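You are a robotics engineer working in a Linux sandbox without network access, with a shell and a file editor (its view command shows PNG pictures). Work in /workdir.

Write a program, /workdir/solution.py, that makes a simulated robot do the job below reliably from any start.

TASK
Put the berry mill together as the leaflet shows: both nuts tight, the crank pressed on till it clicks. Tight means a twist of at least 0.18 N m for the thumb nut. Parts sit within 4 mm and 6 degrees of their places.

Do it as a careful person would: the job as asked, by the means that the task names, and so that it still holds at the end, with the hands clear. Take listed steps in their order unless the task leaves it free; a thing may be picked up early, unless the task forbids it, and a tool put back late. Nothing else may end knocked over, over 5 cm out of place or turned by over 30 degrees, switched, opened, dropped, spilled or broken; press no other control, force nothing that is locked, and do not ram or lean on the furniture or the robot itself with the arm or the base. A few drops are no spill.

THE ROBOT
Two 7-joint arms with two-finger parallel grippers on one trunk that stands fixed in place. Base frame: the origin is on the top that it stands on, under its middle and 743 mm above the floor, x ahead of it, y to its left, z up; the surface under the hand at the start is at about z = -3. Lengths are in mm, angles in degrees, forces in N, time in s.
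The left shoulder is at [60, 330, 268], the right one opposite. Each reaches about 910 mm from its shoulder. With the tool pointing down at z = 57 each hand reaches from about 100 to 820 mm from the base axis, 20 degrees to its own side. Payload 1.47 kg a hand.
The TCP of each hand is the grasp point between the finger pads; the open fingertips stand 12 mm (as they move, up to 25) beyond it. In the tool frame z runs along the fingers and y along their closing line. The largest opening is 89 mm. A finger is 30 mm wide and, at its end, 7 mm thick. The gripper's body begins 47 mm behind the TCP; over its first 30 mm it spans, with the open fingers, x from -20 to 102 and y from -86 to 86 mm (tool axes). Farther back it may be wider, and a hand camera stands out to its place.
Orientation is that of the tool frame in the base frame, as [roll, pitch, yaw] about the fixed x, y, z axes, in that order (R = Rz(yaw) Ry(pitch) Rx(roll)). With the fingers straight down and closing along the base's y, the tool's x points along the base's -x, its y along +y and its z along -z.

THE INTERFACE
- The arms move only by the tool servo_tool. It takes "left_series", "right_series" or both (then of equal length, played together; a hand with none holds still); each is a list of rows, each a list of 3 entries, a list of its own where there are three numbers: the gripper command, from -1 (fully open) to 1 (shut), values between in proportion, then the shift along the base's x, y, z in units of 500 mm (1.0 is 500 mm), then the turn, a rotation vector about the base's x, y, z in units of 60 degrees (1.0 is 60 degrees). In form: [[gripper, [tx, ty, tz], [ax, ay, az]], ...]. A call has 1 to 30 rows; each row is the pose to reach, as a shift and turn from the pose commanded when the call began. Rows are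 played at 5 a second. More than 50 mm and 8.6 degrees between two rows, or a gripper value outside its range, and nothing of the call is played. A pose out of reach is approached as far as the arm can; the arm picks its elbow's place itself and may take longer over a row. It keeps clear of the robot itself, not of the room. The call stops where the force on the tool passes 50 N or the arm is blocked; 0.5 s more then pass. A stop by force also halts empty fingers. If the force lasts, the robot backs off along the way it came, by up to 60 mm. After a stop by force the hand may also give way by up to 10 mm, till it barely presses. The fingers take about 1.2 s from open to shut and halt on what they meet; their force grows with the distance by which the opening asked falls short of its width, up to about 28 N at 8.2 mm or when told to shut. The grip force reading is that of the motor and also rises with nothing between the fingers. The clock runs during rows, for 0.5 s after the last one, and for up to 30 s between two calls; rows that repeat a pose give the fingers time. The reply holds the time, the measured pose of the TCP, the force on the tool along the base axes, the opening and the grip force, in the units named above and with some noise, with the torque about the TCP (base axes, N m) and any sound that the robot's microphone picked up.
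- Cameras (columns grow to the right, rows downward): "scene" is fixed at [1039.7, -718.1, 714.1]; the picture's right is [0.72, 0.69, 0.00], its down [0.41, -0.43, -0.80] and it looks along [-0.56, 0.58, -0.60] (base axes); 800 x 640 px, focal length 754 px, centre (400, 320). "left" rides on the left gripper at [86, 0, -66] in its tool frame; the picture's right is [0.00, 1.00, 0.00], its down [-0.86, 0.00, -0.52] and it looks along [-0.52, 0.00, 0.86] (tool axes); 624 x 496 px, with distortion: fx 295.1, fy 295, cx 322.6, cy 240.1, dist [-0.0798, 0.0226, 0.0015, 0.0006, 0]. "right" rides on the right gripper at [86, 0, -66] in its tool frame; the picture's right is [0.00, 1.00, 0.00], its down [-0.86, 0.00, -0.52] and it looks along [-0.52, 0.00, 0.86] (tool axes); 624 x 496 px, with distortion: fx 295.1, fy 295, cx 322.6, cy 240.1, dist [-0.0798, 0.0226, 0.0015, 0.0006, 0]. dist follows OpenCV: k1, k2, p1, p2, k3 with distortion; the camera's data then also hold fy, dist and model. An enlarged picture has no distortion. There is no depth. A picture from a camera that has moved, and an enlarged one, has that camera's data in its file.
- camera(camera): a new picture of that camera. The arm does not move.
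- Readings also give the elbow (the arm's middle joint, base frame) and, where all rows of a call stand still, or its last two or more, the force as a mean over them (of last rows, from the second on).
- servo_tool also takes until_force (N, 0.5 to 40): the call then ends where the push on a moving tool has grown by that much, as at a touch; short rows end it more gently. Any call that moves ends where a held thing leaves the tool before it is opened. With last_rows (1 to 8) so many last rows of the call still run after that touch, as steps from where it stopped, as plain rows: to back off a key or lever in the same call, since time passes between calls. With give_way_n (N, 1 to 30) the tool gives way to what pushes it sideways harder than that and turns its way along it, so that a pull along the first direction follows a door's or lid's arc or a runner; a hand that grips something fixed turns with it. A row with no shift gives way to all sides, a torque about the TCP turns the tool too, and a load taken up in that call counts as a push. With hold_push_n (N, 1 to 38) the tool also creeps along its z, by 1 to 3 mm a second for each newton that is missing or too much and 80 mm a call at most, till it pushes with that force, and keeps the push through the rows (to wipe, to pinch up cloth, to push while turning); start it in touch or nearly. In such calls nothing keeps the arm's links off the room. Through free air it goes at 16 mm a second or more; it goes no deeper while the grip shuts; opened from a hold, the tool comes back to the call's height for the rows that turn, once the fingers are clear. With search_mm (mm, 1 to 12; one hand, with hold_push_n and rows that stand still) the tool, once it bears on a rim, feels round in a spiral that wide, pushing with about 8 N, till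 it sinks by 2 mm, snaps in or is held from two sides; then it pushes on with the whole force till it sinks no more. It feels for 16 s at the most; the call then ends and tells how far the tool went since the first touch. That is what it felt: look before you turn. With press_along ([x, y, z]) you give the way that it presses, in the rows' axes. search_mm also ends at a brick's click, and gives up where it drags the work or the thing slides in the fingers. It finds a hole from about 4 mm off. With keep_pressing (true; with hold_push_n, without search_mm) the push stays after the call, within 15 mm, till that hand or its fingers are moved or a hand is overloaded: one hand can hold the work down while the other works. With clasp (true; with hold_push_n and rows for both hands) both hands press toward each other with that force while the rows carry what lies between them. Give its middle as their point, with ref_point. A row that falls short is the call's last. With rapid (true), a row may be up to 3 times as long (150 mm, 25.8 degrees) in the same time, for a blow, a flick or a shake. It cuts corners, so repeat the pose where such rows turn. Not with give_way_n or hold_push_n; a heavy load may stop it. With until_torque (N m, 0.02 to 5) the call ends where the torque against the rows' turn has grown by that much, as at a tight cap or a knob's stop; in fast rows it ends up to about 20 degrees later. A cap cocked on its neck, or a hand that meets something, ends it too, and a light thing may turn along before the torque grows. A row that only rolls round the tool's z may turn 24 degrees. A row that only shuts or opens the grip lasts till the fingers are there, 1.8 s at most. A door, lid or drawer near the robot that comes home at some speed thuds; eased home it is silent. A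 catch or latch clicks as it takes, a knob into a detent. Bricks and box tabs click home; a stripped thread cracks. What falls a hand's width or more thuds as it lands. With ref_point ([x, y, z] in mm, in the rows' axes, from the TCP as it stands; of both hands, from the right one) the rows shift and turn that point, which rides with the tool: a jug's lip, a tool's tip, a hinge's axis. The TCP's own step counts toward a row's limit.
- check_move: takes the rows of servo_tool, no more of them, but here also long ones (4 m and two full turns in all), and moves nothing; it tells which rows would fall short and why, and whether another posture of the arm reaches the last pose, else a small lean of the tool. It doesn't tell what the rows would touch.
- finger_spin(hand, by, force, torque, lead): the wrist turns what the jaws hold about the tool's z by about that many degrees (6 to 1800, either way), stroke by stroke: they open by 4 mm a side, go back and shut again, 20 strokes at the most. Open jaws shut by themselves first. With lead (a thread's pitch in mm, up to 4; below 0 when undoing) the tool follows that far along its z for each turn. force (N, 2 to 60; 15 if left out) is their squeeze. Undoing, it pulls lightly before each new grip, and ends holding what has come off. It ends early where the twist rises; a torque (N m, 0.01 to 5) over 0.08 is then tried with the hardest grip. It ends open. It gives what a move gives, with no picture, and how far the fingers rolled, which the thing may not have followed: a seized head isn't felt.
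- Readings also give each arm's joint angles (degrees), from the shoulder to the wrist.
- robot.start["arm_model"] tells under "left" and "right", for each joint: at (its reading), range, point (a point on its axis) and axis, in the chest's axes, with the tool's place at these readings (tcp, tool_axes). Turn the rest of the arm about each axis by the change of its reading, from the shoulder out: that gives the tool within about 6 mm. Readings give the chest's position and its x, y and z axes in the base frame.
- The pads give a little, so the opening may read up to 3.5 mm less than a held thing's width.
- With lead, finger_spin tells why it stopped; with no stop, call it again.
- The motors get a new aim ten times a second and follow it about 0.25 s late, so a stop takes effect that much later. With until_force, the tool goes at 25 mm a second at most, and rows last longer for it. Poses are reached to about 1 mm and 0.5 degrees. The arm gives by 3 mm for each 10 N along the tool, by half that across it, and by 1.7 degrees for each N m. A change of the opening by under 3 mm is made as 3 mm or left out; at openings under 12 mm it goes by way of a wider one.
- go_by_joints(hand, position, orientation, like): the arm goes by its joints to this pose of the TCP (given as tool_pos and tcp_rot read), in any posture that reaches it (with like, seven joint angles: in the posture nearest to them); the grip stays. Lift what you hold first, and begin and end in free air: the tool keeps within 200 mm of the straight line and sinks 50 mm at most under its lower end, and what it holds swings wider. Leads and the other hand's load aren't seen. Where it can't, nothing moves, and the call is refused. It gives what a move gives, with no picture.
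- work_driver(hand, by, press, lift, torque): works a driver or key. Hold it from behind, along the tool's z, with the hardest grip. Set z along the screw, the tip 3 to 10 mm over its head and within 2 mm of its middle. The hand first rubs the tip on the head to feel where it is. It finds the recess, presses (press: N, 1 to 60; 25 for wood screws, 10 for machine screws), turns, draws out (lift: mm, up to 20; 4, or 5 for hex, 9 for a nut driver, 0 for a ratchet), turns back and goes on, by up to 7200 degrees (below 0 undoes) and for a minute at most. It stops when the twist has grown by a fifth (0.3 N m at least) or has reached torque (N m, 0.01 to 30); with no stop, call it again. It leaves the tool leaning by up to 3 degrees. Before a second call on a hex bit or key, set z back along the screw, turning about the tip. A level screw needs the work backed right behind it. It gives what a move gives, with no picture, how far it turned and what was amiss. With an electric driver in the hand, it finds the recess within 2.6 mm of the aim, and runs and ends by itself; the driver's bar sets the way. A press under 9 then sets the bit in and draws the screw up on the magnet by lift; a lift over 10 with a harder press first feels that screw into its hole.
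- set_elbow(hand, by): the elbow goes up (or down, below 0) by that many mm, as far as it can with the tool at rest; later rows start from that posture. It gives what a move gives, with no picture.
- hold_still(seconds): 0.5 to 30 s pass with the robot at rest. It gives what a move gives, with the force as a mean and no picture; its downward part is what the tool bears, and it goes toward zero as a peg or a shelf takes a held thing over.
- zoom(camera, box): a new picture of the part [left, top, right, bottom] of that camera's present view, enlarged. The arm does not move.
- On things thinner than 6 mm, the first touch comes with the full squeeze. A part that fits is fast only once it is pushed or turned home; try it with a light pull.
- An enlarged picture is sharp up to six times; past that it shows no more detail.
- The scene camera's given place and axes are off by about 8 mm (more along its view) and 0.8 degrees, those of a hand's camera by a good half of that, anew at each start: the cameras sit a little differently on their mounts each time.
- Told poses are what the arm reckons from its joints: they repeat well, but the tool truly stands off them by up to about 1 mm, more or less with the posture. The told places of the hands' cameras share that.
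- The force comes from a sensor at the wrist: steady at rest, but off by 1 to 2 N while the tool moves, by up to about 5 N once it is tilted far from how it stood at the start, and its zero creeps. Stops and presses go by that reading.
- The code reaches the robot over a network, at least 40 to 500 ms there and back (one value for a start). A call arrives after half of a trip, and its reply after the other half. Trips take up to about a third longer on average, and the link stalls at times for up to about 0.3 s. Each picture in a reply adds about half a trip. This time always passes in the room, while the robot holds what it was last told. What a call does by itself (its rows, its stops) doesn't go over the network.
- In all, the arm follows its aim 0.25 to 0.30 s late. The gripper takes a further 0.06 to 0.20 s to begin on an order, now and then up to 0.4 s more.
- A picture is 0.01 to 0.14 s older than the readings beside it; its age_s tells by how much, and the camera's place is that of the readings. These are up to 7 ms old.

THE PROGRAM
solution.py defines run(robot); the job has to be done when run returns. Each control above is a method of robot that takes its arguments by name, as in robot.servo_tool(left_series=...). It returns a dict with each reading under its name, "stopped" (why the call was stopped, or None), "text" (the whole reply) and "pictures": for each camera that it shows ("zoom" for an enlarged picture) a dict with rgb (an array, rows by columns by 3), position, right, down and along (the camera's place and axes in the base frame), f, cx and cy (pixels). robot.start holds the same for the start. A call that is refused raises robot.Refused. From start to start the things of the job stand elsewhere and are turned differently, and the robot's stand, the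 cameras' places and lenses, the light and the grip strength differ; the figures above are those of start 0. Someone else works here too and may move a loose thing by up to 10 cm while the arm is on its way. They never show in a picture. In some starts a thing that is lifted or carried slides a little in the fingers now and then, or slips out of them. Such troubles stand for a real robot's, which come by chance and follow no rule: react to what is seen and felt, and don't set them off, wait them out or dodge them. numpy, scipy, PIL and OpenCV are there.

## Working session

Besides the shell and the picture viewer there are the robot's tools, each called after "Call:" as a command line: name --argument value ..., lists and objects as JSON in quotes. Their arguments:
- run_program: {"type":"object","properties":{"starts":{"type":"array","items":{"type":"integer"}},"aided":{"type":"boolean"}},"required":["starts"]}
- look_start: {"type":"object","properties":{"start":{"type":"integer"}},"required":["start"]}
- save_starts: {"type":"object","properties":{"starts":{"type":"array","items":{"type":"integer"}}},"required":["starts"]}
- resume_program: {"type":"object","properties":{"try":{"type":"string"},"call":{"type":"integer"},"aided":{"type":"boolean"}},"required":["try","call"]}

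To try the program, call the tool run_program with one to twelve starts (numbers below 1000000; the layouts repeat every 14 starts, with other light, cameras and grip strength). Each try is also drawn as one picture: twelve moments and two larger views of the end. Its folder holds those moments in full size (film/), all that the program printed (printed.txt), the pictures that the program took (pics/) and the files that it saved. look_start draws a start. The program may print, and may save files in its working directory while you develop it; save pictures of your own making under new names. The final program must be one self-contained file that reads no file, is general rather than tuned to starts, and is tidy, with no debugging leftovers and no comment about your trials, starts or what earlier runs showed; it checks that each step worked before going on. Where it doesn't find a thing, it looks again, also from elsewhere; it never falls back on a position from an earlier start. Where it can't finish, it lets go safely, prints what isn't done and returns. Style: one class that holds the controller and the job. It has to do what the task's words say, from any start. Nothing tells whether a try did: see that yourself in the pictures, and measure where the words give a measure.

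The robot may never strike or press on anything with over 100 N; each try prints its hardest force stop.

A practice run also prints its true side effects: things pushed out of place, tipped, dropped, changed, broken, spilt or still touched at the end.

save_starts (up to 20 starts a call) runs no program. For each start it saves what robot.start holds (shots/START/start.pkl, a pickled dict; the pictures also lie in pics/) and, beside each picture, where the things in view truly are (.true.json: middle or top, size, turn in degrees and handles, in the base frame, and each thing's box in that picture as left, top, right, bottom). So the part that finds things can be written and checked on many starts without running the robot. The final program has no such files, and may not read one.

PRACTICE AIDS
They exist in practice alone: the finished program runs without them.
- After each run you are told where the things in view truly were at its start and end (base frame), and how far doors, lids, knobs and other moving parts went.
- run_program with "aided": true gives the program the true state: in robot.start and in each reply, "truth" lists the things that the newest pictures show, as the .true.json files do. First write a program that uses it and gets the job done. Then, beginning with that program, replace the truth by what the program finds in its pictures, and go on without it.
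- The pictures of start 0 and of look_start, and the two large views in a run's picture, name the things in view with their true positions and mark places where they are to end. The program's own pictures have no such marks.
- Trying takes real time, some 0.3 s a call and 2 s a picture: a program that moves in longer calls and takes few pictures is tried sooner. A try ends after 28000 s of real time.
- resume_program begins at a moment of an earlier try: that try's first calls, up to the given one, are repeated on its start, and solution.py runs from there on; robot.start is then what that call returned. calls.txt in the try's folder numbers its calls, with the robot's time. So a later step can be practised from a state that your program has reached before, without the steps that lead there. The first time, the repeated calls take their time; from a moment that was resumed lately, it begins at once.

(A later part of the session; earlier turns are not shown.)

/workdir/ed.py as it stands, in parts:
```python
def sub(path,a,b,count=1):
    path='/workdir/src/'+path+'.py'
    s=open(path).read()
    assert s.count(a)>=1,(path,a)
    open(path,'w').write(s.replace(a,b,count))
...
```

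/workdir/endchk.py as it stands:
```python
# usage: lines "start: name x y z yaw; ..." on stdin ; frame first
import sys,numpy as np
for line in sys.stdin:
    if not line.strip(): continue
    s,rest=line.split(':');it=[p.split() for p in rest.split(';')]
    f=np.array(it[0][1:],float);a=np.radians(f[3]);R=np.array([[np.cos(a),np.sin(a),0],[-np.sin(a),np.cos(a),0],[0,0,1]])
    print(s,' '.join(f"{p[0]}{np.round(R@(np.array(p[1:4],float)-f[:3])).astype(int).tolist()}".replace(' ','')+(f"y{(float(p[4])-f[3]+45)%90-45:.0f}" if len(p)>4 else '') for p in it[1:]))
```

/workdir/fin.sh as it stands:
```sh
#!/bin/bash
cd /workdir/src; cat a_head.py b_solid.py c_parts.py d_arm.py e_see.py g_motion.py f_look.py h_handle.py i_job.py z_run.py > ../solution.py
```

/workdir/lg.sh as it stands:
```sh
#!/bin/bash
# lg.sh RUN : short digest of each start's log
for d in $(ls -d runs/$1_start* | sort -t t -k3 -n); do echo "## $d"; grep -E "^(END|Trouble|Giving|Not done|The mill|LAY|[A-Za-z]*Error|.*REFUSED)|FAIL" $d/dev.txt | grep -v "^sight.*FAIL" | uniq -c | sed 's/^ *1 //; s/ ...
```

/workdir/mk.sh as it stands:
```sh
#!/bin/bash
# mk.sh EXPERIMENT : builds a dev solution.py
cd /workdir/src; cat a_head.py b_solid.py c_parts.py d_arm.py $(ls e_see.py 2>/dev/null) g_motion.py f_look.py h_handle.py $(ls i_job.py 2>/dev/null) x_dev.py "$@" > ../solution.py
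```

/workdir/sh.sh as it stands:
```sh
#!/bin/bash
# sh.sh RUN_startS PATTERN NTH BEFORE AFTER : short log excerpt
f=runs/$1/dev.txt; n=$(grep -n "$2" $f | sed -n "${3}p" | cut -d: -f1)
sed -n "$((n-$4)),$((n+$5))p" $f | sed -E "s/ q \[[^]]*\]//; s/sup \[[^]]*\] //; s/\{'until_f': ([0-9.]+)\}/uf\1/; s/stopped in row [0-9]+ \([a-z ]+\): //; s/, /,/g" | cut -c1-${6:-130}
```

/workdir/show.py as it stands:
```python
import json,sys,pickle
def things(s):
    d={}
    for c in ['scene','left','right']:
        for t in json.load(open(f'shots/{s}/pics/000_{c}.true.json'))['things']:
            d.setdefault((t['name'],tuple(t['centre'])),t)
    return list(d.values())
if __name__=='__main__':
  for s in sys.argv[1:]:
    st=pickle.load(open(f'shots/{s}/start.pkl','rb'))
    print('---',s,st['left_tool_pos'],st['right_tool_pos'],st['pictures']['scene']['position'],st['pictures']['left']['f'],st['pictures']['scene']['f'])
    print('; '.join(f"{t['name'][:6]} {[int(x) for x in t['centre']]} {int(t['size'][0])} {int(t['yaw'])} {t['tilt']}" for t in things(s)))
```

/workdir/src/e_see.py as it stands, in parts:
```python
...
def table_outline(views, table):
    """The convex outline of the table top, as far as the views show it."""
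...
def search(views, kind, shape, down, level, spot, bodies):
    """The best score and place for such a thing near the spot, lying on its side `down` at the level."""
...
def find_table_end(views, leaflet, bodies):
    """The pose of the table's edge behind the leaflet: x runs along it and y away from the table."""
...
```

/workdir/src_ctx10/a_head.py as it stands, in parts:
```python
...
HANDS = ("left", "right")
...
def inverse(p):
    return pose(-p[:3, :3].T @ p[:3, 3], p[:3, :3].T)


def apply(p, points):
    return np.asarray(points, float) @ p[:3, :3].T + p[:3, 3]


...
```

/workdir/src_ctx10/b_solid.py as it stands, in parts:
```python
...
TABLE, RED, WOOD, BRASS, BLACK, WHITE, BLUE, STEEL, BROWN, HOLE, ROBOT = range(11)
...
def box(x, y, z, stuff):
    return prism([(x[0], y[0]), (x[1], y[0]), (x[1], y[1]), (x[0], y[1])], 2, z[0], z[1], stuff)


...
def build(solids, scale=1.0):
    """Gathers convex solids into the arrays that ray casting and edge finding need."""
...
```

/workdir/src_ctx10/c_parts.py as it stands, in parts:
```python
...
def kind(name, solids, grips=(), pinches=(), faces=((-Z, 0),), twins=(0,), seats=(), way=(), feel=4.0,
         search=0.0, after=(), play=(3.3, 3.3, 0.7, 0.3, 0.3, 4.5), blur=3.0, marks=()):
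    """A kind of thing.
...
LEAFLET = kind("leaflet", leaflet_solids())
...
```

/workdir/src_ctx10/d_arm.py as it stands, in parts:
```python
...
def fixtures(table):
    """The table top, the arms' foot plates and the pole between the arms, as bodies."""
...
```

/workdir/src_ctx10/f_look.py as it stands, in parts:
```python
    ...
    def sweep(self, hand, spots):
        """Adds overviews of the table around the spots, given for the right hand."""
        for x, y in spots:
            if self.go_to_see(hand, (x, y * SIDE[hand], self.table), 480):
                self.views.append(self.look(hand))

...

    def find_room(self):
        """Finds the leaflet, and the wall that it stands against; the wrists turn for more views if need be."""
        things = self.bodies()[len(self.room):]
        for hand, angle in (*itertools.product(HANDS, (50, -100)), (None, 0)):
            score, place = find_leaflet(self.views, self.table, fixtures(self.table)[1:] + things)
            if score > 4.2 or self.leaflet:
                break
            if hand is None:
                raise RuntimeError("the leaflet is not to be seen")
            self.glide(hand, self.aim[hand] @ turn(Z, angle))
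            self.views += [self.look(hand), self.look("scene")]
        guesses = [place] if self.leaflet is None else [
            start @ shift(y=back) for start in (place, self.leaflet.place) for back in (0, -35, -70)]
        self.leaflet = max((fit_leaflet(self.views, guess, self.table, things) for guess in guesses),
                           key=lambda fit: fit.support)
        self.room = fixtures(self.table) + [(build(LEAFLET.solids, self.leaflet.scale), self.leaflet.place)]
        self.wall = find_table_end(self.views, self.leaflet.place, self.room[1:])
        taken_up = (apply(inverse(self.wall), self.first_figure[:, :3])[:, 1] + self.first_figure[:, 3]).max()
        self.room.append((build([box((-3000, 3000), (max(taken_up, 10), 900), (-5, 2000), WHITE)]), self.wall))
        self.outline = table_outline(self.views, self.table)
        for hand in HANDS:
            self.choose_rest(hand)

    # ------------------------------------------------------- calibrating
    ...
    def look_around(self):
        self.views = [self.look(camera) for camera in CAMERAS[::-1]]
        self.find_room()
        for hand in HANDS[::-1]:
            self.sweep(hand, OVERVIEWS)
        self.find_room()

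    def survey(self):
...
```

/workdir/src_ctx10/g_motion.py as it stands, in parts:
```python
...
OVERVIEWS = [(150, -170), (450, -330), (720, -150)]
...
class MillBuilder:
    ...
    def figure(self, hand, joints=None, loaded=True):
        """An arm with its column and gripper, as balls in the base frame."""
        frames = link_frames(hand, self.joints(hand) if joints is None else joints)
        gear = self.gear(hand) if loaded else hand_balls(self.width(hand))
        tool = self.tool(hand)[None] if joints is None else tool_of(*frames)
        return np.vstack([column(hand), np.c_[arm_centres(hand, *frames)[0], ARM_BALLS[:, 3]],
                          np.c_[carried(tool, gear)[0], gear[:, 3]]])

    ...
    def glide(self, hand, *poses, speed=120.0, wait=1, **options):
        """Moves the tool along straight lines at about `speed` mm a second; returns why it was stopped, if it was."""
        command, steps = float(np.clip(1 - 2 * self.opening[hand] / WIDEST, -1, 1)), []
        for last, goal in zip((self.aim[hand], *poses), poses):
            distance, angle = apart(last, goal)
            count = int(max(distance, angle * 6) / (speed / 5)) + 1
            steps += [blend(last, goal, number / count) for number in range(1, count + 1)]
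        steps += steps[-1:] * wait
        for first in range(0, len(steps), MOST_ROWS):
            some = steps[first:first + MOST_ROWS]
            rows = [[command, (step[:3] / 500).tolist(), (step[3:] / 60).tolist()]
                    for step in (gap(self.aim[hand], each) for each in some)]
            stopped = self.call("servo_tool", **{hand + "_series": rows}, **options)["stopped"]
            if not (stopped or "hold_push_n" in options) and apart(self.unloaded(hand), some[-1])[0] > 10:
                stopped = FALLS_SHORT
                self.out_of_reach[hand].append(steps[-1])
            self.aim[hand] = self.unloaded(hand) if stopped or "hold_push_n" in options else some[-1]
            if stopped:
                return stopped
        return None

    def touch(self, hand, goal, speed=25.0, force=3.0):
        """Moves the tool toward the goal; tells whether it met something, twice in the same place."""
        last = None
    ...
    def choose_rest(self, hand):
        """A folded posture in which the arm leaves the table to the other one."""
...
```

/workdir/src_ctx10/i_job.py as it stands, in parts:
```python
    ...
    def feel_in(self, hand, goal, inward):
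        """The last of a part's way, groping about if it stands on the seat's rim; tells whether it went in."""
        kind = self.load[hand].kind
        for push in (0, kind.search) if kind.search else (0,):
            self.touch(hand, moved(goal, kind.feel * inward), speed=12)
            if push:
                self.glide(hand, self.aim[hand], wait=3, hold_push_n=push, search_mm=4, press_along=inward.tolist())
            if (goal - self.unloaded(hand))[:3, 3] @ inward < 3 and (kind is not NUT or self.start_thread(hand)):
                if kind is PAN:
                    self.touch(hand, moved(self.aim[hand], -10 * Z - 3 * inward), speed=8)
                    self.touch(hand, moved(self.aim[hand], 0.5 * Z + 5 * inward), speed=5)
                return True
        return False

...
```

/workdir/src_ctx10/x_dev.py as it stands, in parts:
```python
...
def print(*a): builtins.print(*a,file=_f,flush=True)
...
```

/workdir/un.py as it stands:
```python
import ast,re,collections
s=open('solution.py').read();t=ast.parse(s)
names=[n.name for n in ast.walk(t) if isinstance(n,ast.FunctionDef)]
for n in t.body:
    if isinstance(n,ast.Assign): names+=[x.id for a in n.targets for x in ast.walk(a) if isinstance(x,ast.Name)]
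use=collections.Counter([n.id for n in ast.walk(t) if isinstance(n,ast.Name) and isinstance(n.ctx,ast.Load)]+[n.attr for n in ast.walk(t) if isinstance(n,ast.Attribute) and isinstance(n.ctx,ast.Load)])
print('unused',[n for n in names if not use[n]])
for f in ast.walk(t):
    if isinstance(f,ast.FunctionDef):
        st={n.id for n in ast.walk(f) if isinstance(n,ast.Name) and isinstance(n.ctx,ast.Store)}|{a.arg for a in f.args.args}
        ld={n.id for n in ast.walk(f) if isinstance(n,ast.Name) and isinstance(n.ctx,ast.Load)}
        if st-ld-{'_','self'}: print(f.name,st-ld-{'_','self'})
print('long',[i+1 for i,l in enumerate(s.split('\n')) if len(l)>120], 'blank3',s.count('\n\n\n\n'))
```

```bash
cd /workdir && export OMP_NUM_THREADS=1 OPENBLAS_NUM_THREADS=1 && python - <<'E'
from ed import *
sub('f_look','''    def find_room(self):
        """Finds the leaflet, and the wall that it stands against; the wrists turn for more views if need be."""
''','''    def find_room(self, doubt):
        """Finds the leaflet, and the wall behind it, which is taken to be nearer by the doubt.
        The wrists turn for more views if need be."""
''')
sub('f_look','''        self.room = fixtures(self.table) + [(build(LEAFLET.solids, self.leaflet.scale), self.leaflet.place)]
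        self.wall = find_table_end(self.views, self.leaflet.place, self.room[1:])
        taken_up = (apply(inverse(self.wall), self.first_figure[:, :3])[:, 1] + self.first_figure[:, 3]).max()
        self.room.append((build([box((-3000, 3000), (max(taken_up, 10), 900), (-5, 2000), WHITE)]), self.wall))
        self.outline = table_outline(self.views, self.table)
        for hand in HANDS:
            self.choose_rest(hand)
''','''        self.wall = find_table_end(self.views, self.leaflet.place, self.furniture()[1:])
        self.outline = table_outline(self.views, self.table)
        self.set_wall(-doubt)

    def furniture(self):
        return fixtures(self.table) + [(build(LEAFLET.solids, self.leaflet.scale), self.leaflet.place)]

    def toward_wall(self, balls):
        """How far the balls reach beyond the table's end; below 0 if they stay short of it."""
        return (apply(inverse(self.wall), balls[:, :3])[:, 1] + balls[:, 3]).max()

    def set_wall(self, front):
        """Takes the wall to begin so far beyond the table's end, but not where the arms stood at first."""
        front = max(front, self.toward_wall(self.first_figure))
        self.room = self.furniture() + [(build([box((-3000, 3000), (front, 900), (-5, 2000), WHITE)]), self.wall)]
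        for hand in HANDS:
            self.choose_rest(hand)
''')
sub('f_look','''        self.find_room()
        for hand in HANDS[::-1]:
            self.sweep(hand, OVERVIEWS)
        self.find_room()
''','''        self.find_room(doubt=25)
        for hand in HANDS[::-1]:
            self.sweep(hand, OVERVIEWS)
        self.find_room(doubt=15)
''')
sub('f_look','''        self.find_room()
        missing''','''        self.find_room(doubt=8)
        missing''')
sub('g_motion','''        if stopped:
            raise RuntimeError(f"the {hand} arm was stopped on its way")
''','''        if stopped:
            reached = self.toward_wall(self.figure(hand))
            if "leant on" in self.now["text"] and reached > -45:
                self.set_wall(reached - 3)
            raise RuntimeError(f"the {hand} arm was stopped on its way")
''')
E
grep -n "find_room" src/x_*.py; sed -i "s/;s.room=fixtures(s.table)+\[(build(LEAFLET.solids,R\['ls'\]),R\['leaf'\]),(build.*$/;s.leaflet=Record(place=R['leaf'],scale=R['ls']);s.set_wall(-float(os.environ.get('DOUBT',8)))/" dry.py; grep -n "set_wall" dry.py | cut -c1-80; ./mk.sh x_log.py; cat dall.sh; time bash dall.sh 2>&1 | cut -c1-250
```

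```text
39:        s.outline,s.wall=R['outline'],R['wall'];s.leaflet=Record(place=R['lea
cd /workdir; ./mk.sh x0.py; export OMP_NUM_THREADS=1 OPENBLAS_NUM_THREADS=1
timeout 560 python dry.py 14 1 2 3 4 5 6 > o1.txt 2>&1 & timeout 560 python dry.py 7 8 9 10 11 12 13 > o2.txt 2>&1; wait; cat o1.txt o2.txt | uniq | cut -c1-420
== 14 (0) pan:r1.1 (3) shor:r0.5 (4) long:l1.4 (4) cap:l0.5 (6) cap:r0.8 (6) nut:r0.3 (7) nut:l0.5 (8) nut:l5.5 (10) LAY[220  90] (10) nut:r0.6 (10) nut:r0.2 (11) hopp:r3.4 (12) cran:l2.1 (14) The mill is put together.
   calls 202 robot time 394 cpu 14
== 1 (0) SITE [244. 314.],-94->[344. 314.],-154 (22) nut:r0.1 (28) LAY[400   0] (28) fram:l0.4 (28) pan:l2.0 (32) LAY[226  34] (32) pan:l3.7 (33) shor:l0.3 (34) long:l0.6 (35) cap:l0.5 (36) cap:l4.5 (36) nut:l0.3 (37) nut:l0.2 (37) nut:l0.7 (38) nut:
   calls 215 robot time 412 cpu 44
== 2 (0) pan:r1.4 (3) shor:r0.7 (4) long:l1.0 (4) cap:r0.8 (5) cap:r1.1 (5) nut:r0.3 (6) nut:r0.2 (7) nut:r0.2 (7) nut:r0.1 (8) hopp:r0.1 (9) cran:r2.0 (11) The mill is put together.
   calls 181 robot time 353 cpu 11
== 3 (0) SITE [427.  68.],50->[427.  18.],30 (21) fram:l0.0 (22) pan:r1.9 (25) shor:l0.7 (27) long:l0.6 (27) cap:l0.4 (29) cap:l1.1 (30) nut:l0.3 (31) nut:l0.2 (32) nut:l0.3 (32) nut:l0.2 (33) hopp:r1.4 (34) cran:r2.3 (36) The mill is put together.
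   calls 202 robot time 388 cpu 37
== 4 (0) pan:r0.7 (3) shor:r0.3 (4) long:l1.7 (4) cap:l0.3 (7) cap:l0.5 (8) nut:l0.3 (9) nut:l0.2 (10) nut:r1.3 (12) nut:r0.2 (13) hopp:r0.1 (14) cran:r2.0 (15) The mill is put together.
   calls 189 robot time 368 cpu 18
== 5 (0) SITE [481.  83.],-165->[581.  33.],-165 (26) fram:l0.0 (26) pan:r0.8 (31) LAY[ 681 -186] (31) pan:l0.9 (31) shor:l0.3 (33) long:l0.5 (34) cap:l0.4 (36) cap:r0.8 (37) nut:l0.6 (37) nut:l0.2 (38) nut:r0.6 (38) nut:r0.2 (39) hopp:l2.7 (40) cran
   calls 214 robot time 425 cpu 42
== 6 (0) pan:l3.1 (2) shor:l0.5 (3) long:l0.8 (4) cap:l0.6 (5) cap:l2.9 (6) nut:l0.4 (7) nut:l0.2 (8) nut:l2.3 (8) nut:l0.8 (9) hopp:l0.2 (11) cran:l2.9 (11) The mill is put together.
   calls 185 robot time 366 cpu 12
== 7 (0) SITE [404.  14.],46->[354. 114.],46 (16) pan:r0.6 (17) LAY[ 297 -315] (17) cap:r0.1 (24) LAY[265 225] (24) fram:l0.0 (26) pan:r2.6 (29) shor:l0.6 (30) long:l0.5 (30) cap:r0.7 (33) cap:l1.5 (34) nut:l0.3 (34) nut:l0.1 (35) nut:l0.3 (36) nut:l
   calls 240 robot time 472 cpu 42
== 8 (0) pan:r1.0 (2) shor:r0.3 (3) long:r0.8 (3) cap:r0.5 (5) cap:r0.5 (5) nut:r0.3 (6) nut:r0.1 (6) nut:r1.3 (7) nut:r0.1 (7) hopp:r2.1 (8) cran:r2.4 (9) LAY[475 -40] (9) cran:r1.7 (10) The mill is put together.
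   calls 191 robot time 368 cpu 11
== 9 (0) SITE [157. -66.],-108->[ 307. -116.],-108 (22) pan:l0.6 (25) LAY[569 141] (25) nut:l0.1 (31) LAY[ 445 -135] (31) fram:l0.0 (32) pan:l2.9 (35) shor:l0.6 (38) long:l1.1 (38) cap:l0.4 (40) cap:l0.5 (41) nut:l0.3 (42) nut:l0.2 (43) nut:l0.3 (44)
   calls 221 robot time 423 cpu 47
== 10 (0) pan:r3.1 (2) shor:r2.5 (3) long:l2.3 (6) LAY[ 253 -128] (6) long:l0.9 (7) cap:l0.5 (8) cap:l2.0 (8) nut:l0.3 (9) nut:l0.2 (10) nut:l1.4 (11) nut:l1.2 (11) hopp:l0.2 (13) cran:l6.7 (14) The mill is put together.
   calls 201 robot time 407 cpu 17
== 11 (0) pan:r1.9 (3) shor:r0.4 (4) long:r0.8 (5) cap:r0.4 (6) cap:r0.9 (7) nut:r0.3 (8) nut:r0.2 (9) nut:l0.6 (10) nut:l0.2 (11) hopp:r1.1 (12) cran:r3.0 (14) LAY[754   4] (14) cran:r3.2 (15) The mill is put together.
   calls 197 robot time 389 cpu 15
== 12 (0) SITE [ 355. -199.],-85->[ 455. -199.],-85 (27) fram:r0.0 (27) pan:r3.4 (30) shor:r0.4 (32) long:l1.5 (33) cap:l0.4 (34) cap:l6.2 (36) nut:l0.3 (40) nut:l0.2 (41) nut:r0.5 (42) nut:r0.1 (42) hopp:r0.0 (43) cran:r1.9 (44) The mill is put toge
   calls 196 robot time 385 cpu 44
== 13 (0) pan:r0.8 (3) shor:r0.3 (4) long:r0.6 (5) cap:r0.4 (6) cap:r1.8 (7) nut:r0.3 (8) nut:r0.2 (8) nut:r0.2 (9) nut:r0.1 (10) hopp:r4.6 (10) cran:r6.2 (12) The mill is put together.
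   calls 181 robot time 357 cpu 12
real	3m12.244s
user	5m57.196s
sys	0m11.045s
```

```bash
cd /workdir && grep -c "put together" o1.txt o2.txt; grep -h "Trouble\|SHORT" o1.txt o2.txt | head -5; grep -E "^ \. (468|479|490) " runs/048_start2823/dev.txt | sed -E "s/ q \[[^]]*\]//" | cut -c60-520; echo; grep -h "search_" runs/03[1-9]*/dev.txt runs/04*/dev.txt | sed -E "s/.*'press_a': \[[^,]*, [^,]*, (-?[0-9])[^]]*\]\} *(STOP)?.* q \[[^]]*\]/\1 \2/; s/-?[0-9]+\.[0-9]+/N/g; s/left|right/H/g; s/row [0-9]+/row/" | sort | uniq -c | sort -rn | cut -c1-260 | head -14
```

```text
o1.txt:7
o2.txt:7
0.9, -0.0]}  r [243.4, -236.7, 64.1] F [-2.2, -6.6, -2.5] w 20.8  ['the right tool went since the first touch: [-2.4, 2.6, -0.5]']
0.9, -0.0]} STOP r [258.7, -227.8, 65.0] F [-0.2, -1.3, -0.3] w 20.8  ['the right tool went since the first touch: [12.1, 12.3, -0.1]', 'stopped in row 4 (right hand): it sank and bears again, or is held from two sides']
0.9, -0.0]}  r [242.7, -236.9, 63.4] F [-1.2, -4.6, -2.1] w 20.4  ['the right tool went since the first touch: [-3.1, 1.8, -0.3]']

     17 0 STOP  ['the H tool went since the first touch: [N, N, N]', 'stopped in row (H hand): it sank and bears again, or is held from two sides']
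     12 -1 STOP  ['the H tool went since the first touch: [N, N, N]', 'stopped in row (H hand): it sank and bears again, or is held from two sides']
     10 -0 STOP  ['the H tool went since the first touch: [N, N, N]', 'stopped in row (H hand): it sank and bears again, or is held from two sides']
      9 -0   ['the H tool went since the first touch: [N, N, N]']
      6 0   ['the H tool went since the first touch: [N, N, N]']
      6 -1   ['the H tool went since the first touch: [N, N, N]']
      1     self.glide(hand, self.aim[hand], wait=3, hold_push_n=push, search_mm=4, press_along=inward.tolist())
```

```bash
cd /workdir && export OMP_NUM_THREADS=1 OPENBLAS_NUM_THREADS=1 DOUBT=25; (timeout 560 python dry.py 14 2 5 > o3.txt 2>&1 & timeout 560 python dry.py 8 11 13 > o4.txt 2>&1; wait); cat o3.txt o4.txt | uniq | sed -E 's/ \([0-9]+\)//g' | cut -c1-300
```

```text
== 14 pan:r1.1 shor:r0.5 long:l1.4 cap:l0.5 cap:r0.8 nut:r0.3 nut:l0.5 nut:l5.5 LAY[220  90] nut:r0.6 nut:r0.2 hopp:r3.4 cran:l2.1 The mill is put together.
   calls 199 robot time 392 cpu 14
== 2 pan:r1.4 shor:r0.7 long:l1.0 cap:r0.8 cap:r1.1 nut:r0.3 nut:r0.2 nut:r0.2 nut:r0.1 hopp:r0.2 cran:r2.0 The mill is put together.
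   calls 182 robot time 354 cpu 11
== 5 SITE [481.  83.],-165->[581.  33.],-165 fram:l0.0 pan:r0.8 LAY[ 681 -186] pan:l0.9 shor:l0.3 long:l0.5 cap:l0.4 cap:r0.8 nut:l1.1 nut:l0.2 nut:r0.6 nut:r0.2 hopp:l2.7 cran:l1.9 The mill is put together.
   calls 215 robot time 426 cpu 41
== 8 pan:r1.0 shor:r0.3 long:r0.8 cap:r0.5 cap:r0.5 nut:r0.3 nut:r0.1 nut:r1.3 nut:r0.1 hopp:r2.1 cran:r2.4 LAY[475 -40] cran:r1.7 The mill is put together.
   calls 192 robot time 369 cpu 11
== 11 pan:r1.9 shor:r0.4 long:r0.8 cap:r0.4 cap:r0.9 nut:r0.3 nut:r0.2 nut:l0.6 nut:l0.2 hopp:r1.1 cran:r3.0 LAY[754   4] cran:r3.2 The mill is put together.
   calls 196 robot time 387 cpu 15
== 13 pan:r0.8 shor:r0.3 long:r0.6 cap:r0.4 cap:r1.8 nut:r0.3 nut:r0.2 nut:r0.2 nut:r0.1 hopp:r4.6 cran:r6.2 The mill is put together.
   calls 181 robot time 357 cpu 13
```

```bash
cd /workdir && cat > t85.py <<'E'
import re,glob,numpy as np
for f in sorted(glob.glob('runs/03[7-9]*/dev.txt')+glob.glob('runs/0[4-9]*/dev.txt')):
    L=open(f).read().split('\n');out=[]
    for i,l in enumerate(L):
        k=re.search(r"'search_': 4, 'press_a': (\[[^]]*\])\} *(STOP)?.* F (\[[^]]*\]) w ([\d.]+).*first touch: (\[[^]]*\])",l)
        if not k: continue
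        a=np.array(eval(k[1]));a=a/np.linalg.norm(a);d=np.array(eval(k[5]))
        if abs(a[2])>.5: continue
        w=float(re.search(r' w ([\d.]+)',L[i+1])[1]) if ' w ' in L[i+1] else 0
        out.append(f"{'S' if k[2] else '-'}{d@a:.0f}/{np.cross(a,[0,0,1])@d:.0f},{d[2]:.0f}{'OK' if w>float(k[4])+2 else ''}")
    if out: print(f[5:-8],*out)
E
python t85.py; sed -n 150,161p src/c_parts.py; sed -n 84,102p src/c_parts.py
```

```text
037_start140 -4/1,-3OK
037_start157 S16/2,-0OK
037_start186 -0/1,2OK
037_start191 S1/2,1 S17/2,1OK
039_start200 S18/3,-1OK
039_start203 S18/3,1OK
039_start205 -1/-3,-2OK
039_start206 S14/3,-4 S12/3,-1 S10/1,-2 S17/5,0OK
039_start209 -3/3,3 S17/-0,-1OK
042_start2808 S17/2,1OK
042_start2810 S16/-3,1 S16/-3,-0 S17/-1,-4 -1/0,0 -1/-1,0 S18/-6,1OK
042_start2811 -2/4,4OK
042_start2814 S17/4,0OK
046_start2807 S17/3,1OK
046_start2813 S14/5,-1 -3/3,-4 -1/1,3OK
046_start2818 S19/2,0OK
046_start2819 S17/2,0OK
048_start2822 S17/3,3OK
048_start2823 -1/-3,-0 S17/5,-0 -0/-4,-0 S19/2,-5OK
048_start2829 -1/-2,-3OK
048_start2830 -1/2,-3OK
048_start2831 -2/-0,5OK
048_start2832 S18/2,0OK
              seats=[shift(0, 0, 100.3)], way=[(0, 0, 90), (0, 0, 50), (0, 0, 0)], search=5)
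CRANK = kind("crank", crank_solids(),
             [grip for side in (Y, -Y) for grip in grips([(48, 0, -63.4)], Z, side, 22, (7, 4), FAN, low=True)],
             [grip for side in (Y, -Y) for grip in grips([(22.1, 0, -36)], X, side, 9.7, (4,), (0, *FAR), 0.5, True)
              + grips([(51.3, 0, -63.4)], X, side, 68.7, (4,), (0, *FAR), 1, True)],
             faces=((Y, 0), (-Y, 0)), seats=[shift(82, -21, 99.6) @ turn(X, angle) for angle in range(-90, 91, 15)],
             way=[(60, 0, 60), (45, 0, 0), (28, 0, 0), (0, 0, 0)], search=5, play=(13, 0.7, 0.7, 20, 9, 5))
FULL_CRADLE = kind("rollers", roller_solids(104, (-34.3, 26.8)) + roller_solids(74, (38, 26.8)) + cradle_solids(),
                   marks=[rod(0, (-34.3, 26.8), 5.5, 80, 104, STEEL, 12)])
CRADLE = kind("cradle", cradle_solids(), twins=(0, 180))
IN_CRADLE = [(CRADLE, np.eye(4)), (LONG_ROLLER, shift(0, -34.3, 26.8)), (SHORT_ROLLER, shift(0, 38, 26.8))]
LEAFLET = kind("leaflet", leaflet_solids())


def kind(name, solids, grips=(), pinches=(), faces=((-Z, 0),), twins=(0,), seats=(), way=(), feel=4.0,
         search=0.0, after=(), play=(3.3, 3.3, 0.7, 0.3, 0.3, 4.5), blur=3.0, marks=()):
    """A kind of thing.

    grips, pinches: ways to hold it for fitting, and further ways that serve to move it or turn it over.
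    faces: the sides that it can lie on, each with the number of flips that it needs before fitting.
    twins: turns about its z that leave it the same.
    seats, way: its places in the frame, and the offsets by which it comes there.
    feel, search: how far past the way's end the hand feels for the seat, and with what push it gropes for it.
    after: moves in the tool's frame that the hand must be able to make there.
    play, blur: how far it may be, and how far it may merely look, off its seat, along and about the seat's axes.
    marks: the solids that tell it from itself turned about.
    """
    return Record(name=name, solids=solids, grips=list(grips), pinches=list(grips) + list(pinches), faces=faces,
                  twins=twins, seats=list(seats), way=list(way), feel=feel, search=search, after=list(after),
                  play=np.array(play), blur=blur, marks=marks)
```

```bash
cd /workdir && python - <<'E'
from ed import *
sub('c_parts','''         search=0.0, after=(), play=''','''         short=3.0, search=0.0, after=(), play=''')
sub('c_parts','''    feel, search: how far past the way's end the hand feels for the seat, and with what push it gropes for it.
''','''    feel, short: how far past the way's end the hand feels for the seat, and how far short of it that may be met.
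    search: the push with which the hand gropes for the seat.
''')
sub('c_parts','''feel=feel, search=search, after=list(after),
                  play=np.array(play),''','''feel=feel, short=short, search=search,
                  after=list(after), play=np.array(play),''')
sub('c_parts','''(28, 0, 0), (0, 0, 0)], search=5, play=(13, 0.7, 0.7, 20, 9, 5))''','''(28, 0, 0), (0, 0, 0)], short=6.5, search=5,
             play=(13, 0.7, 0.7, 20, 9, 5))''')
sub('i_job','''@ inward < 3 and (kind''','''@ inward < kind.short and (kind''')
E
./fin.sh; python un.py; ./mk.sh x_log.py; for s in 2822 2830 2833 2836 2839 2841 2842 2844; do echo -n "$((s%14)) "; done
```

```text
unused ['run', '__init__']
long [2218] blank3 0
8 2 5 8 11 13 0 2 
```

Call:
run_program --starts '[2822,2830,2833,2836,2839,2841,2842,2844]' --aided true

```text
start 2822: the program ran to its end; ended at 1085 s after 607 calls; force stops 0; side effects: none; picture: runs/050_start2822/film.png
truly, at the start (base frame, mm): mill frame middle [491.0, -247.0, 66.0], turned 8.0 degrees; juice pan middle [603.0, -43.0, 15.0], turned 129.0 degrees; long-shafted roller middle [277.0, -122.0, 24.0], turned -84.0 degrees; short-shafted roller middle [255.0, -56.0, 24.0], turned -84.0 degrees; bearing cap middle [412.0, -42.0, 12.0], turned -56.0 degrees; bearing cap middle [189.0, 75.0, 12.0], turned 18.0 degrees; wooden hopper middle [912.0, -210.0, 41.0], turned -112.0 degrees; thumb nut middle [329.0, -276.0, 6.0], turned -137.0 degrees; thumb nut middle [540.0, 95.0, 6.0], turned 21.0 degrees; crank middle [851.0, -69.0, 9.0], turned -6.0 degrees; leaflet middle [613.0, 232.0, 127.0], turned -7.0 degrees; roller cradle middle [259.0, -91.0, 8.0], turned 6.0 degrees
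truly, at the end (base frame, mm): mill frame middle [491.0, -247.0, 66.0], turned 8.0 degrees; juice pan middle [624.0, -44.0, 15.0], turned 30.0 degrees; long-shafted roller middle [277.0, -122.0, 24.0], turned -84.0 degrees; short-shafted roller middle [255.0, -56.0, 24.0], turned -84.0 degrees; bearing cap middle [412.0, -42.0, 12.0], turned -56.0 degrees; bearing cap middle [189.0, 75.0, 12.0], turned 18.0 degrees; wooden hopper middle [912.0, -210.0, 41.0], turned -112.0 degrees; thumb nut middle [329.0, -276.0, 6.0], turned -137.0 degrees; thumb nut middle [540.0, 95.0, 6.0], turned 21.0 degrees; crank middle [851.0, -69.0, 9.0], turned -6.0 degrees
CRASH

start 2830: the program ran to its end; ended at 1075 s after 458 calls; force stops 0; side effects: none; picture: runs/050_start2830/film.png
truly, at the start (base frame, mm): mill frame middle [482.0, -92.0, 63.0], turned 94.0 degrees; juice pan middle [342.0, 125.0, 10.0], turned -15.0 degrees; long-shafted roller middle [755.0, 61.0, 19.0], turned 53.0 degrees; short-shafted roller middle [723.0, -5.0, 19.0], turned 53.0 degrees; bearing cap middle [668.0, -223.0, 6.0], turned 8.0 degrees; bearing cap middle [749.0, -131.0, 6.0], turned 136.0 degrees; wooden hopper middle [136.0, 7.0, 37.0], turned 175.0 degrees; thumb nut middle [650.0, -309.0, 1.0], turned 115.0 degrees; thumb nut middle [676.0, -134.0, 1.0], turned 77.0 degrees; crank middle [270.0, -92.0, 4.0], turned 169.0 degrees; leaflet middle [535.0, -443.0, 118.0], turned 175.0 degrees
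truly, at the end (base frame, mm): mill frame middle [482.0, -92.0, 63.0], turned 94.0 degrees; juice pan middle [499.0, -90.0, 25.0], turned 94.0 degrees; long-shafted roller middle [501.0, -77.0, 92.0], turned 5.0 degrees; short-shafted roller middle [462.0, -94.0, 92.0], turned -176.0 degrees; bearing cap middle [487.0, -153.0, 112.0], turned -85.0 degrees; bearing cap middle [478.0, -30.0, 112.0], turned 94.0 degrees; wooden hopper middle [483.0, -93.0, 137.0], turned 94.0 degrees; thumb nut middle [477.0, -30.0, 134.0], turned -36.0 degrees; thumb nut middle [487.0, -153.0, 134.0], turned -134.0 degrees; crank middle [493.0, 34.0, 60.0], turned 4.0 degrees

start 2833: the program ran to its end; ended at 1095 s after 491 calls; force stops 0; side effects: none; picture: runs/050_start2833/film.png
truly, at the start (base frame, mm): mill frame middle [481.0, 83.0, 67.0], turned -165.0 degrees; juice pan middle [638.0, -198.0, 14.0], turned 61.0 degrees; long-shafted roller middle [237.0, -124.0, 23.0], turned -78.0 degrees; short-shafted roller middle [207.0, -57.0, 23.0], turned -78.0 degrees; bearing cap middle [474.0, -147.0, 10.0], turned -91.0 degrees; bearing cap middle [211.0, 90.0, 10.0], turned 61.0 degrees; wooden hopper middle [900.0, 121.0, 41.0], turned -137.0 degrees; thumb nut middle [424.0, 221.0, 5.0], turned -57.0 degrees; thumb nut middle [280.0, 162.0, 5.0], turned 53.0 degrees; crank middle [695.0, 223.0, 8.0], turned 5.0 degrees; leaflet middle [411.0, 362.0, 134.0], turned 2.0 degrees; roller cradle middle [215.0, -94.0, 7.0], turned 12.0 degrees
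truly, at the end (base frame, mm): mill frame middle [522.0, 69.0, 67.0], turned -160.0 degrees; juice pan middle [517.0, 86.0, 29.0], turned -160.0 degrees; long-shafted roller middle [503.0, 84.0, 96.0], turned 110.0 degrees; short-shafted roller middle [528.0, 49.0, 96.0], turned -70.0 degrees; bearing cap middle [580.0, 90.0, 116.0], turned -160.0 degrees; bearing cap middle [465.0, 48.0, 116.0], turned 20.0 degrees; wooden hopper middle [522.0, 69.0, 141.0], turned -161.0 degrees; thumb nut middle [464.0, 48.0, 138.0], turned -109.0 degrees; thumb nut middle [580.0, 90.0, 138.0], turned -40.0 degrees; crank middle [397.0, 47.0, 64.0], turned 108.0 degrees

start 2836: the program ran to its end; ended at 1154 s after 434 calls; force stops 0; side effects: none; picture: runs/050_start2836/film.png
truly, at the start (base frame, mm): mill frame middle [491.0, -247.0, 66.0], turned 8.0 degrees; juice pan middle [603.0, -43.0, 15.0], turned 129.0 degrees; long-shafted roller middle [277.0, -122.0, 24.0], turned -84.0 degrees; short-shafted roller middle [255.0, -56.0, 24.0], turned -84.0 degrees; bearing cap middle [412.0, -42.0, 12.0], turned -56.0 degrees; bearing cap middle [189.0, 75.0, 12.0], turned 18.0 degrees; wooden hopper middle [912.0, -210.0, 41.0], turned -112.0 degrees; thumb nut middle [329.0, -276.0, 6.0], turned -137.0 degrees; thumb nut middle [540.0, 95.0, 6.0], turned 21.0 degrees; crank middle [851.0, -69.0, 9.0], turned -6.0 degrees; leaflet middle [613.0, 232.0, 127.0], turned -7.0 degrees; roller cradle middle [259.0, -91.0, 8.0], turned 6.0 degrees
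truly, at the end (base frame, mm): mill frame middle [491.0, -247.0, 66.0], turned 8.0 degrees; juice pan middle [493.0, -264.0, 29.0], turned 8.0 degrees; long-shafted roller middle [506.0, -265.0, 93.0], turned -82.0 degrees; short-shafted roller middle [490.0, -227.0, 93.0], turned -82.0 degrees; bearing cap middle [434.0, -255.0, 113.0], turned 8.0 degrees; bearing cap middle [550.0, -238.0, 113.0], turned 8.0 degrees; wooden hopper middle [492.0, -246.0, 136.0], turned -172.0 degrees; thumb nut middle [549.0, -239.0, 133.0], turned -24.0 degrees; thumb nut middle [433.0, -255.0, 133.0], turned -168.0 degrees; crank middle [611.0, -251.0, 63.0], turned -88.0 degrees

start 2839: the program ran to its end; ended at 1031 s after 433 calls; force stops 0; side effects: none; picture: runs/050_start2839/film.png
truly, at the start (base frame, mm): mill frame middle [522.0, -68.0, 65.0], turned 170.0 degrees; juice pan middle [556.0, -292.0, 16.0], turned 22.0 degrees; long-shafted roller middle [220.0, -71.0, 25.0], turned -101.0 degrees; short-shafted roller middle [219.0, -3.0, 25.0], turned -101.0 degrees; bearing cap middle [129.0, 129.0, 12.0], turned 151.0 degrees; bearing cap middle [260.0, 133.0, 12.0], turned 110.0 degrees; wooden hopper middle [845.0, -254.0, 41.0], turned 143.0 degrees; thumb nut middle [506.0, 92.0, 7.0], turned -141.0 degrees; thumb nut middle [309.0, -235.0, 7.0], turned -121.0 degrees; crank middle [730.0, -113.0, 10.0], turned 17.0 degrees; roller cradle middle [213.0, -38.0, 9.0], turned -11.0 degrees; leaflet middle [536.0, 246.0, 130.0], turned -21.0 degrees
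truly, at the end (base frame, mm): mill frame middle [524.0, -68.0, 65.0], turned 170.0 degrees; juice pan middle [526.0, -52.0, 30.0], turned 170.0 degrees; long-shafted roller middle [516.0, -47.0, 92.0], turned 80.0 degrees; short-shafted roller middle [520.0, -87.0, 92.0], turned -100.0 degrees; bearing cap middle [468.0, -58.0, 111.0], turned 170.0 degrees; bearing cap middle [580.0, -78.0, 111.0], turned 170.0 degrees; wooden hopper middle [524.0, -67.0, 134.0], turned 170.0 degrees; thumb nut middle [581.0, -78.0, 131.0], turned -151.0 degrees; thumb nut middle [468.0, -58.0, 131.0], turned -108.0 degrees; crank middle [413.0, -29.0, 63.0], turned 79.0 degrees

start 2841: the program ran to its end; ended at 1058 s after 457 calls; force stops 0; side effects: none; picture: runs/050_start2841/film.png
truly, at the start (base frame, mm): mill frame middle [502.0, -193.0, 62.0], turned 142.0 degrees; juice pan middle [733.0, -144.0, 9.0], turned -28.0 degrees; long-shafted roller middle [174.0, -41.0, 18.0], turned -134.0 degrees; short-shafted roller middle [213.0, 22.0, 18.0], turned -134.0 degrees; bearing cap middle [444.0, 21.0, 5.0], turned -66.0 degrees; bearing cap middle [132.0, 190.0, 5.0], turned 105.0 degrees; wooden hopper middle [913.0, -158.0, 36.0], turned -163.0 degrees; thumb nut middle [592.0, 73.0, -1.0], turned -53.0 degrees; thumb nut middle [366.0, 7.0, -1.0], turned 44.0 degrees; crank middle [722.0, 21.0, 2.0], turned 1.0 degrees; leaflet middle [559.0, 248.0, 120.0], turned -18.0 degrees; roller cradle middle [187.0, -6.0, 1.0], turned -44.0 degrees
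truly, at the end (base frame, mm): mill frame middle [502.0, -193.0, 62.0], turned 142.0 degrees; juice pan middle [513.0, -179.0, 24.0], turned 142.0 degrees; long-shafted roller middle [505.0, -169.0, 91.0], turned 52.0 degrees; short-shafted roller middle [490.0, -211.0, 91.0], turned 52.0 degrees; bearing cap middle [551.0, -231.0, 111.0], turned -38.0 degrees; bearing cap middle [454.0, -156.0, 111.0], turned 142.0 degrees; wooden hopper middle [503.0, -193.0, 136.0], turned 142.0 degrees; thumb nut middle [453.0, -156.0, 133.0], turned -53.0 degrees; thumb nut middle [551.0, -231.0, 133.0], turned 14.0 degrees; crank middle [416.0, -101.0, 59.0], turned 50.0 degrees

start 2842: the program ran to its end; ended at 1150 s after 515 calls; force stops 0; side effects: none; picture: runs/050_start2842/film.png
truly, at the start (base frame, mm): mill frame middle [406.0, 66.0, 64.0], turned -68.0 degrees; juice pan middle [608.0, -75.0, 14.0], turned 23.0 degrees; long-shafted roller middle [179.0, -104.0, 22.0], turned -105.0 degrees; short-shafted roller middle [183.0, -36.0, 22.0], turned -105.0 degrees; bearing cap middle [406.0, -130.0, 10.0], turned 32.0 degrees; bearing cap middle [146.0, 101.0, 10.0], turned -63.0 degrees; wooden hopper middle [829.0, -193.0, 39.0], turned -172.0 degrees; thumb nut middle [47.0, 247.0, 5.0], turned -119.0 degrees; thumb nut middle [201.0, 201.0, 5.0], turned 113.0 degrees; crank middle [664.0, 87.0, 8.0], turned -1.0 degrees; leaflet middle [367.0, 331.0, 130.0], turned -4.0 degrees; roller cradle middle [174.0, -70.0, 7.0], turned -15.0 degrees
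truly, at the end (base frame, mm): mill frame middle [405.0, 66.0, 64.0], turned -68.0 degrees; juice pan middle [390.0, 59.0, 28.0], turned -68.0 degrees; long-shafted roller middle [392.0, 47.0, 91.0], turned -158.0 degrees; short-shafted roller middle [424.0, 74.0, 91.0], turned 22.0 degrees; bearing cap middle [384.0, 119.0, 110.0], turned 112.0 degrees; bearing cap middle [428.0, 11.0, 110.0], turned -68.0 degrees; wooden hopper middle [406.0, 66.0, 133.0], turned -68.0 degrees; thumb nut middle [427.0, 12.0, 131.0], turned 27.0 degrees; thumb nut middle [384.0, 120.0, 131.0], turned 104.0 degrees; crank middle [431.0, -50.0, 61.0], turned -161.0 degrees

start 2844: the program ran to its end; ended at 1075 s after 477 calls; force stops 0; side effects: none; picture: runs/050_start2844/film.png
truly, at the start (base frame, mm): mill frame middle [482.0, -92.0, 63.0], turned 94.0 degrees; juice pan middle [342.0, 125.0, 10.0], turned -15.0 degrees; long-shafted roller middle [755.0, 61.0, 19.0], turned 53.0 degrees; short-shafted roller middle [723.0, -5.0, 19.0], turned 53.0 degrees; bearing cap middle [668.0, -223.0, 6.0], turned 8.0 degrees; bearing cap middle [749.0, -131.0, 6.0], turned 136.0 degrees; wooden hopper middle [136.0, 7.0, 37.0], turned 175.0 degrees; thumb nut middle [650.0, -309.0, 1.0], turned 115.0 degrees; thumb nut middle [676.0, -134.0, 1.0], turned 77.0 degrees; crank middle [270.0, -92.0, 4.0], turned 169.0 degrees; leaflet middle [535.0, -443.0, 118.0], turned 175.0 degrees
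truly, at the end (base frame, mm): mill frame middle [482.0, -92.0, 63.0], turned 94.0 degrees; juice pan middle [500.0, -91.0, 25.0], turned 95.0 degrees; long-shafted roller middle [502.0, -77.0, 92.0], turned 5.0 degrees; short-shafted roller middle [462.0, -95.0, 92.0], turned 5.0 degrees; bearing cap middle [488.0, -154.0, 112.0], turned -86.0 degrees; bearing cap middle [478.0, -31.0, 112.0], turned 95.0 degrees; wooden hopper middle [483.0, -91.0, 137.0], turned 94.0 degrees; thumb nut middle [477.0, -31.0, 134.0], turned -31.0 degrees; thumb nut middle [487.0, -153.0, 134.0], turned -120.0 degrees; crank middle [492.0, 34.0, 60.0], turned -174.0 degrees
```

```bash
cd /workdir && ./lg.sh 050 140; grep -c leant runs/050*/dev.txt | grep -v ":0"; ./sh.sh 050_start2822 "Trouble" 1 62 0 140 | grep -v "uf4 " | head -42
```

```text
## runs/050_start2822
Trouble: the pan does not go into its seat.
LAY pan [659. -39.  -2.] [0. 0. 1.]
Trouble: the pan does not go into its seat.
LAY pan [681. -39.  -2.] [0. 0. 1.]
Trouble: the pan is not where it was.
LAY pan [681. -39.  -2.] [0. 0. 1.]
Trouble: the pan does not go into its seat.
LAY pan [681. -39.  -2.] [0. 0. 1.]
Trouble: the pan does not go into its seat.
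LAY pan [681. -39.  -2.] [0. 0. 1.]
Trouble: the pan does not go into its seat.
LAY pan [681. -39.  -2.] [0. 0. 1.]
Trouble: the pan does not go into its seat.
LAY pan [676. -56.  -2.] [0. 0. 1.]
END pan[0,156,18]t1 lon[-209,173,-69]y-2 sho[-207,202,-69]y-2 cap[9,214,-100]y26 cap[-196,361,-100]y10 hop[422,-22,-95]y-30 nut[-106,-6,-126
LAY pan [619. -34.  -2.] [0. 0. 1.]
Not done: fitting the pan, fitting the short roller, fitting the long roller, fitting the cap, fitting the cap, fitting the nut, fitting the
TimeoutError: step too long
## runs/050_start2830
Trouble: the pan has slipped out of the fingers.
LAY long roller [407. 193.  11.] [0. 0. 1.]
SHORT FAIL left [10.8  1.3] [491.  56. 107.]
END pan[1,0,2] lon[-1,1,0]y1 sho[-1,-1,0] cap[0,-1,0]y1 cap[1,0,0] hop[-1,-1,1] nut[1,1,2] nut[0,-1,2] cra[1,1,0]
The mill is put together.
## runs/050_start2833
SHORT FAIL left [11.8  1.4] [470.  41. 114.]
SHORT FAIL left [10.4  1.7] [463.  40. 177.]
LAY pan [ 681. -141.   -4.] [0. 0. 1.]
Trouble: the pan has slipped out of the fingers.
LAY pan [ 681. -141.   -4.] [0. 0. 1.]
SHORT FAIL left [12.   1.4] [379.  40. 111.]
END pan[-1,0,2] lon[-2,0,0] sho[1,0,0] cap[0,0,0] cap[-1,0,0] hop[0,0,0]y-1 nut[0,0,2] nut[0,0,2] cra[1,-1,0]y-2
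The mill is put together.
## runs/050_start2836
LAY crank [465.  46.   8.] [0. 1. 0.]
END pan[0,-1,2] lon[-2,0,0] sho[2,0,0] cap[1,0,1] cap[1,1,1] hop[1,1,0] nut[0,0,1] nut[0,0,1] cra[0,-1,0]y-6
The mill is put together.
## runs/050_start2839
LAY crank [754.   4.   9.] [0. 1. 0.]
SHORT FAIL right [11.8  1.3] [389. -25. 108.]
END pan[1,0,3] lon[-2,0,0] sho[1,0,0] cap[-1,0,0] cap[1,0,0] hop[0,-1,0] nut[0,0,1] nut[-1,0,1] cra[0,0,1]y-1
The mill is put together.
## runs/050_start2841
97 REFUSED go_by_joints it found no way there; nothing moved [636. -19. 125.] [ 30.  53.   0.  54.  -4.  82. -22.]
Trouble: the cap is not where it was.
END pan[0,0,3] lon[-3,0,0] sho[-2,1,0] cap[0,0,0] cap[-1,0,0] hop[-1,-1,0] nut[0,1,1] nut[0,0,1] cra[0,1,0]y-2
The mill is put together.
## runs/050_start2842
Trouble: the pan has slipped out of the fingers.
check_seat pan FAIL sup [0.21, 0.19, 0.23, 0.25, 0.24, 0.21] off [ 43.9  49.5 104.    1.   -3.1  46.9] err [-187.5   12.1  115.5] yaw -40.0 
LAY pan [ 617. -121.   58.] [ 0. -1.  0.]
Trouble: the nut has been moved.
SHORT FAIL left [13.9  0.3] [ 50. 237.  30.]
Trouble: the open fingers do not get round the nut.
SHORT FAIL right [17.9  0.7] [ 46. 240.  51.]
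SHORT FAIL right [118.4   0.7] [ 33. 181. 135.]
LAY nut [220.  90.  -4.] [0. 0. 1.]
END pan[1,0,2] lon[-1,1,0] sho[0,1,0] cap[1,0,0] cap[1,1,0] hop[0,1,-1] nut[0,0,1] nut[0,1,1] cra[0,0,0]y-3
The mill is put together.
## runs/050_start2844
LAY long roller [362. 193.  11.] [0. 0. 1.]
Trouble: the hopper is not where it was.
SHORT FAIL left [10.1  1.2] [493.  54. 107.]
END pan[0,-1,2]y1 lon[-1,0,0]y1 sho[-2,-1,0]y1 cap[-1,-2,0] cap[0,0,0]y1 hop[1,-1,0] nut[0,1,2] nut[0,-1,2] cra[1,2,0]y2
The mill is put together.
close #8 nut [(0.83,0),(0.58,2),(0.46,1)] err [-0.4 -0.1 -0.3] yaw 33.1 tilt 0
== place_frame  | call 75 t 154.2 real 191 sim 125 cpu 34 MB 311
== fit pan | call 75 t 154.2 real 196 sim 125 cpu 36 MB 311
 . 76 servo   r [364.6,-275.7,218.5] F [0.2,0.3,0.7] w 38.4  
 . 77 go_by   r [654.9,-3.3,159.0] F [0.4,0.3,0.2] w 38.4  
begin right cost 1.0 open 38 z [ 0. -0. -1.]
neigh #9 [0.97,0.98,0.97]
sight #10 pan ok moved 1.0 0.6 agr [0.95 0.95] err [ 0.2 -1.3 -0.2] yaw -0.4 tilt 0
 . 80 servo   r [654.5,-4.0,99.4] F [0.1,0.5,0.7] w 38.4  
sight #11 pan ok moved 0.5 0.2 agr [0.93 0.77] err [ 0.5 -1.  -0.1] yaw -0.2 tilt 0
 . 82 servo uf8  r [654.7,-3.3,40.0] F [0.2,0.0,0.4] w 38.4  
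sight #12 pan ok moved 0.8 0.2 agr [0.8  0.52] err [ 0.6 -0.3  0.1] yaw -0.4 tilt 0
 . 84 servo   r [654.7,-3.3,40.1] F [0.2,-0.1,0.7] w 13.1  
 . 85 servo uf9  r [654.7,-2.5,60.1] F [0.4,0.5,-0.6] w 13.1  
 . 86 servo   r [654.8,-2.3,160.0] F [0.2,0.0,-0.7] w 13.1  
check_hold #13 pan ok moved 1.4 0.5 agr [0.84 0.32] err [ 0.8 -0.2 -0.3] yaw -0.5 tilt 0
 . 88 go_by   r [490.2,-24.2,139.6] F [0.1,0.6,-0.6] w 13.1  
 . 89 go_by   r [463.7,-45.7,127.4] F [0.3,0.2,-0.3] w 13.1  
begin right cost 0.5 open 17 z [ 0.    0.01 -1.  ]
sight #14 frame ok moved 0.0 0.0 agr [0.8  0.02] err [ 0.4 -0.5 -0.9] yaw -0.2 tilt 0
check_hold #15 pan ok moved 0.6 0.3 agr [0.87 0.33] err [-0.1  0.1  0.2] yaw -0.4 tilt 0
 . 92 servo   r [464.5,-46.2,72.0] F [0.0,0.3,-0.4] w 13.1  
sight #16 frame ok moved 0.0 0.0 agr [0.89 0.02] err [ 0.4 -0.5 -0.9] yaw -0.2 tilt 0
check_hold #17 pan ok moved 2.7 0.4 agr [0.87 0.31] err [-0.4 -2.6 -1.8] yaw 0.2 tilt 0
 . 99 servo   r [464.2,-45.4,126.5] F [0.5,0.0,-0.6] w 13.1  
 . 100 servo   r [463.8,-43.2,73.2] F [0.6,0.1,-0.3] w 13.1  
sight #18 frame ok moved 0.0 0.0 agr [0.84 0.01] err [ 0.4 -0.5 -0.9] yaw -0.2 tilt 0
check_hold #19 pan ok moved 0.8 0.3 agr [0.87 0.32] err [ 0.1 -3.2 -1.9] yaw -0.2 tilt 0
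 . 107 servo   r [463.9,-43.0,128.2] F [0.2,-0.2,-0.3] w 13.1  
 . 108 servo   r [464.1,-44.5,74.3] F [0.5,-0.4,-0.7] w 13.1  
sight #20 frame ok moved 0.0 0.0 agr [0.64 0.01] err [ 0.4 -0.5 -0.9] yaw -0.2 tilt 0
check_hold #21 pan ok moved 1.3 1.2 agr [0.87 0.3 ] err [ 0.3 -3.2 -1.8] yaw -0.1 tilt 1
 . 116 servo   r [464.2,-43.9,128.5] F [0.2,-0.1,-0.7] w 13.1  
 . 117 servo   r [464.3,-40.8,74.3] F [0.0,0.0,-0.4] w 13.1  
sight #22 frame ok moved 0.0 0.0 agr [0.88 0.  ] err [ 0.4 -0.5 -0.9] yaw -0.2 tilt 0
check_hold #23 pan ok moved 1.8 0.9 agr [0.86 0.28] err [ 0.  -3.2 -2. ] yaw -0.2 tilt 0
 . 124 servo   r [463.8,-41.6,129.5] F [0.1,-0.2,-0.8] w 13.1  
 . 125 servo   r [464.9,-46.1,73.9] F [0.2,0.0,-0.2] w 13.1  
sight #24 frame ok moved 0.0 0.0 agr [0. 0.] err [ 0.4 -0.5 -0.9] yaw -0.2 tilt 0
check_hold #25 pan ok moved 1.0 0.6 agr [0.89 0.29] err [ 0.3 -2.7 -2.3] yaw 0.2 tilt 0
 . 132 servo   r [464.1,-46.6,127.7] F [0.2,0.3,-1.1] w 13.1  
Trouble: the pan does not go into its seat.
```

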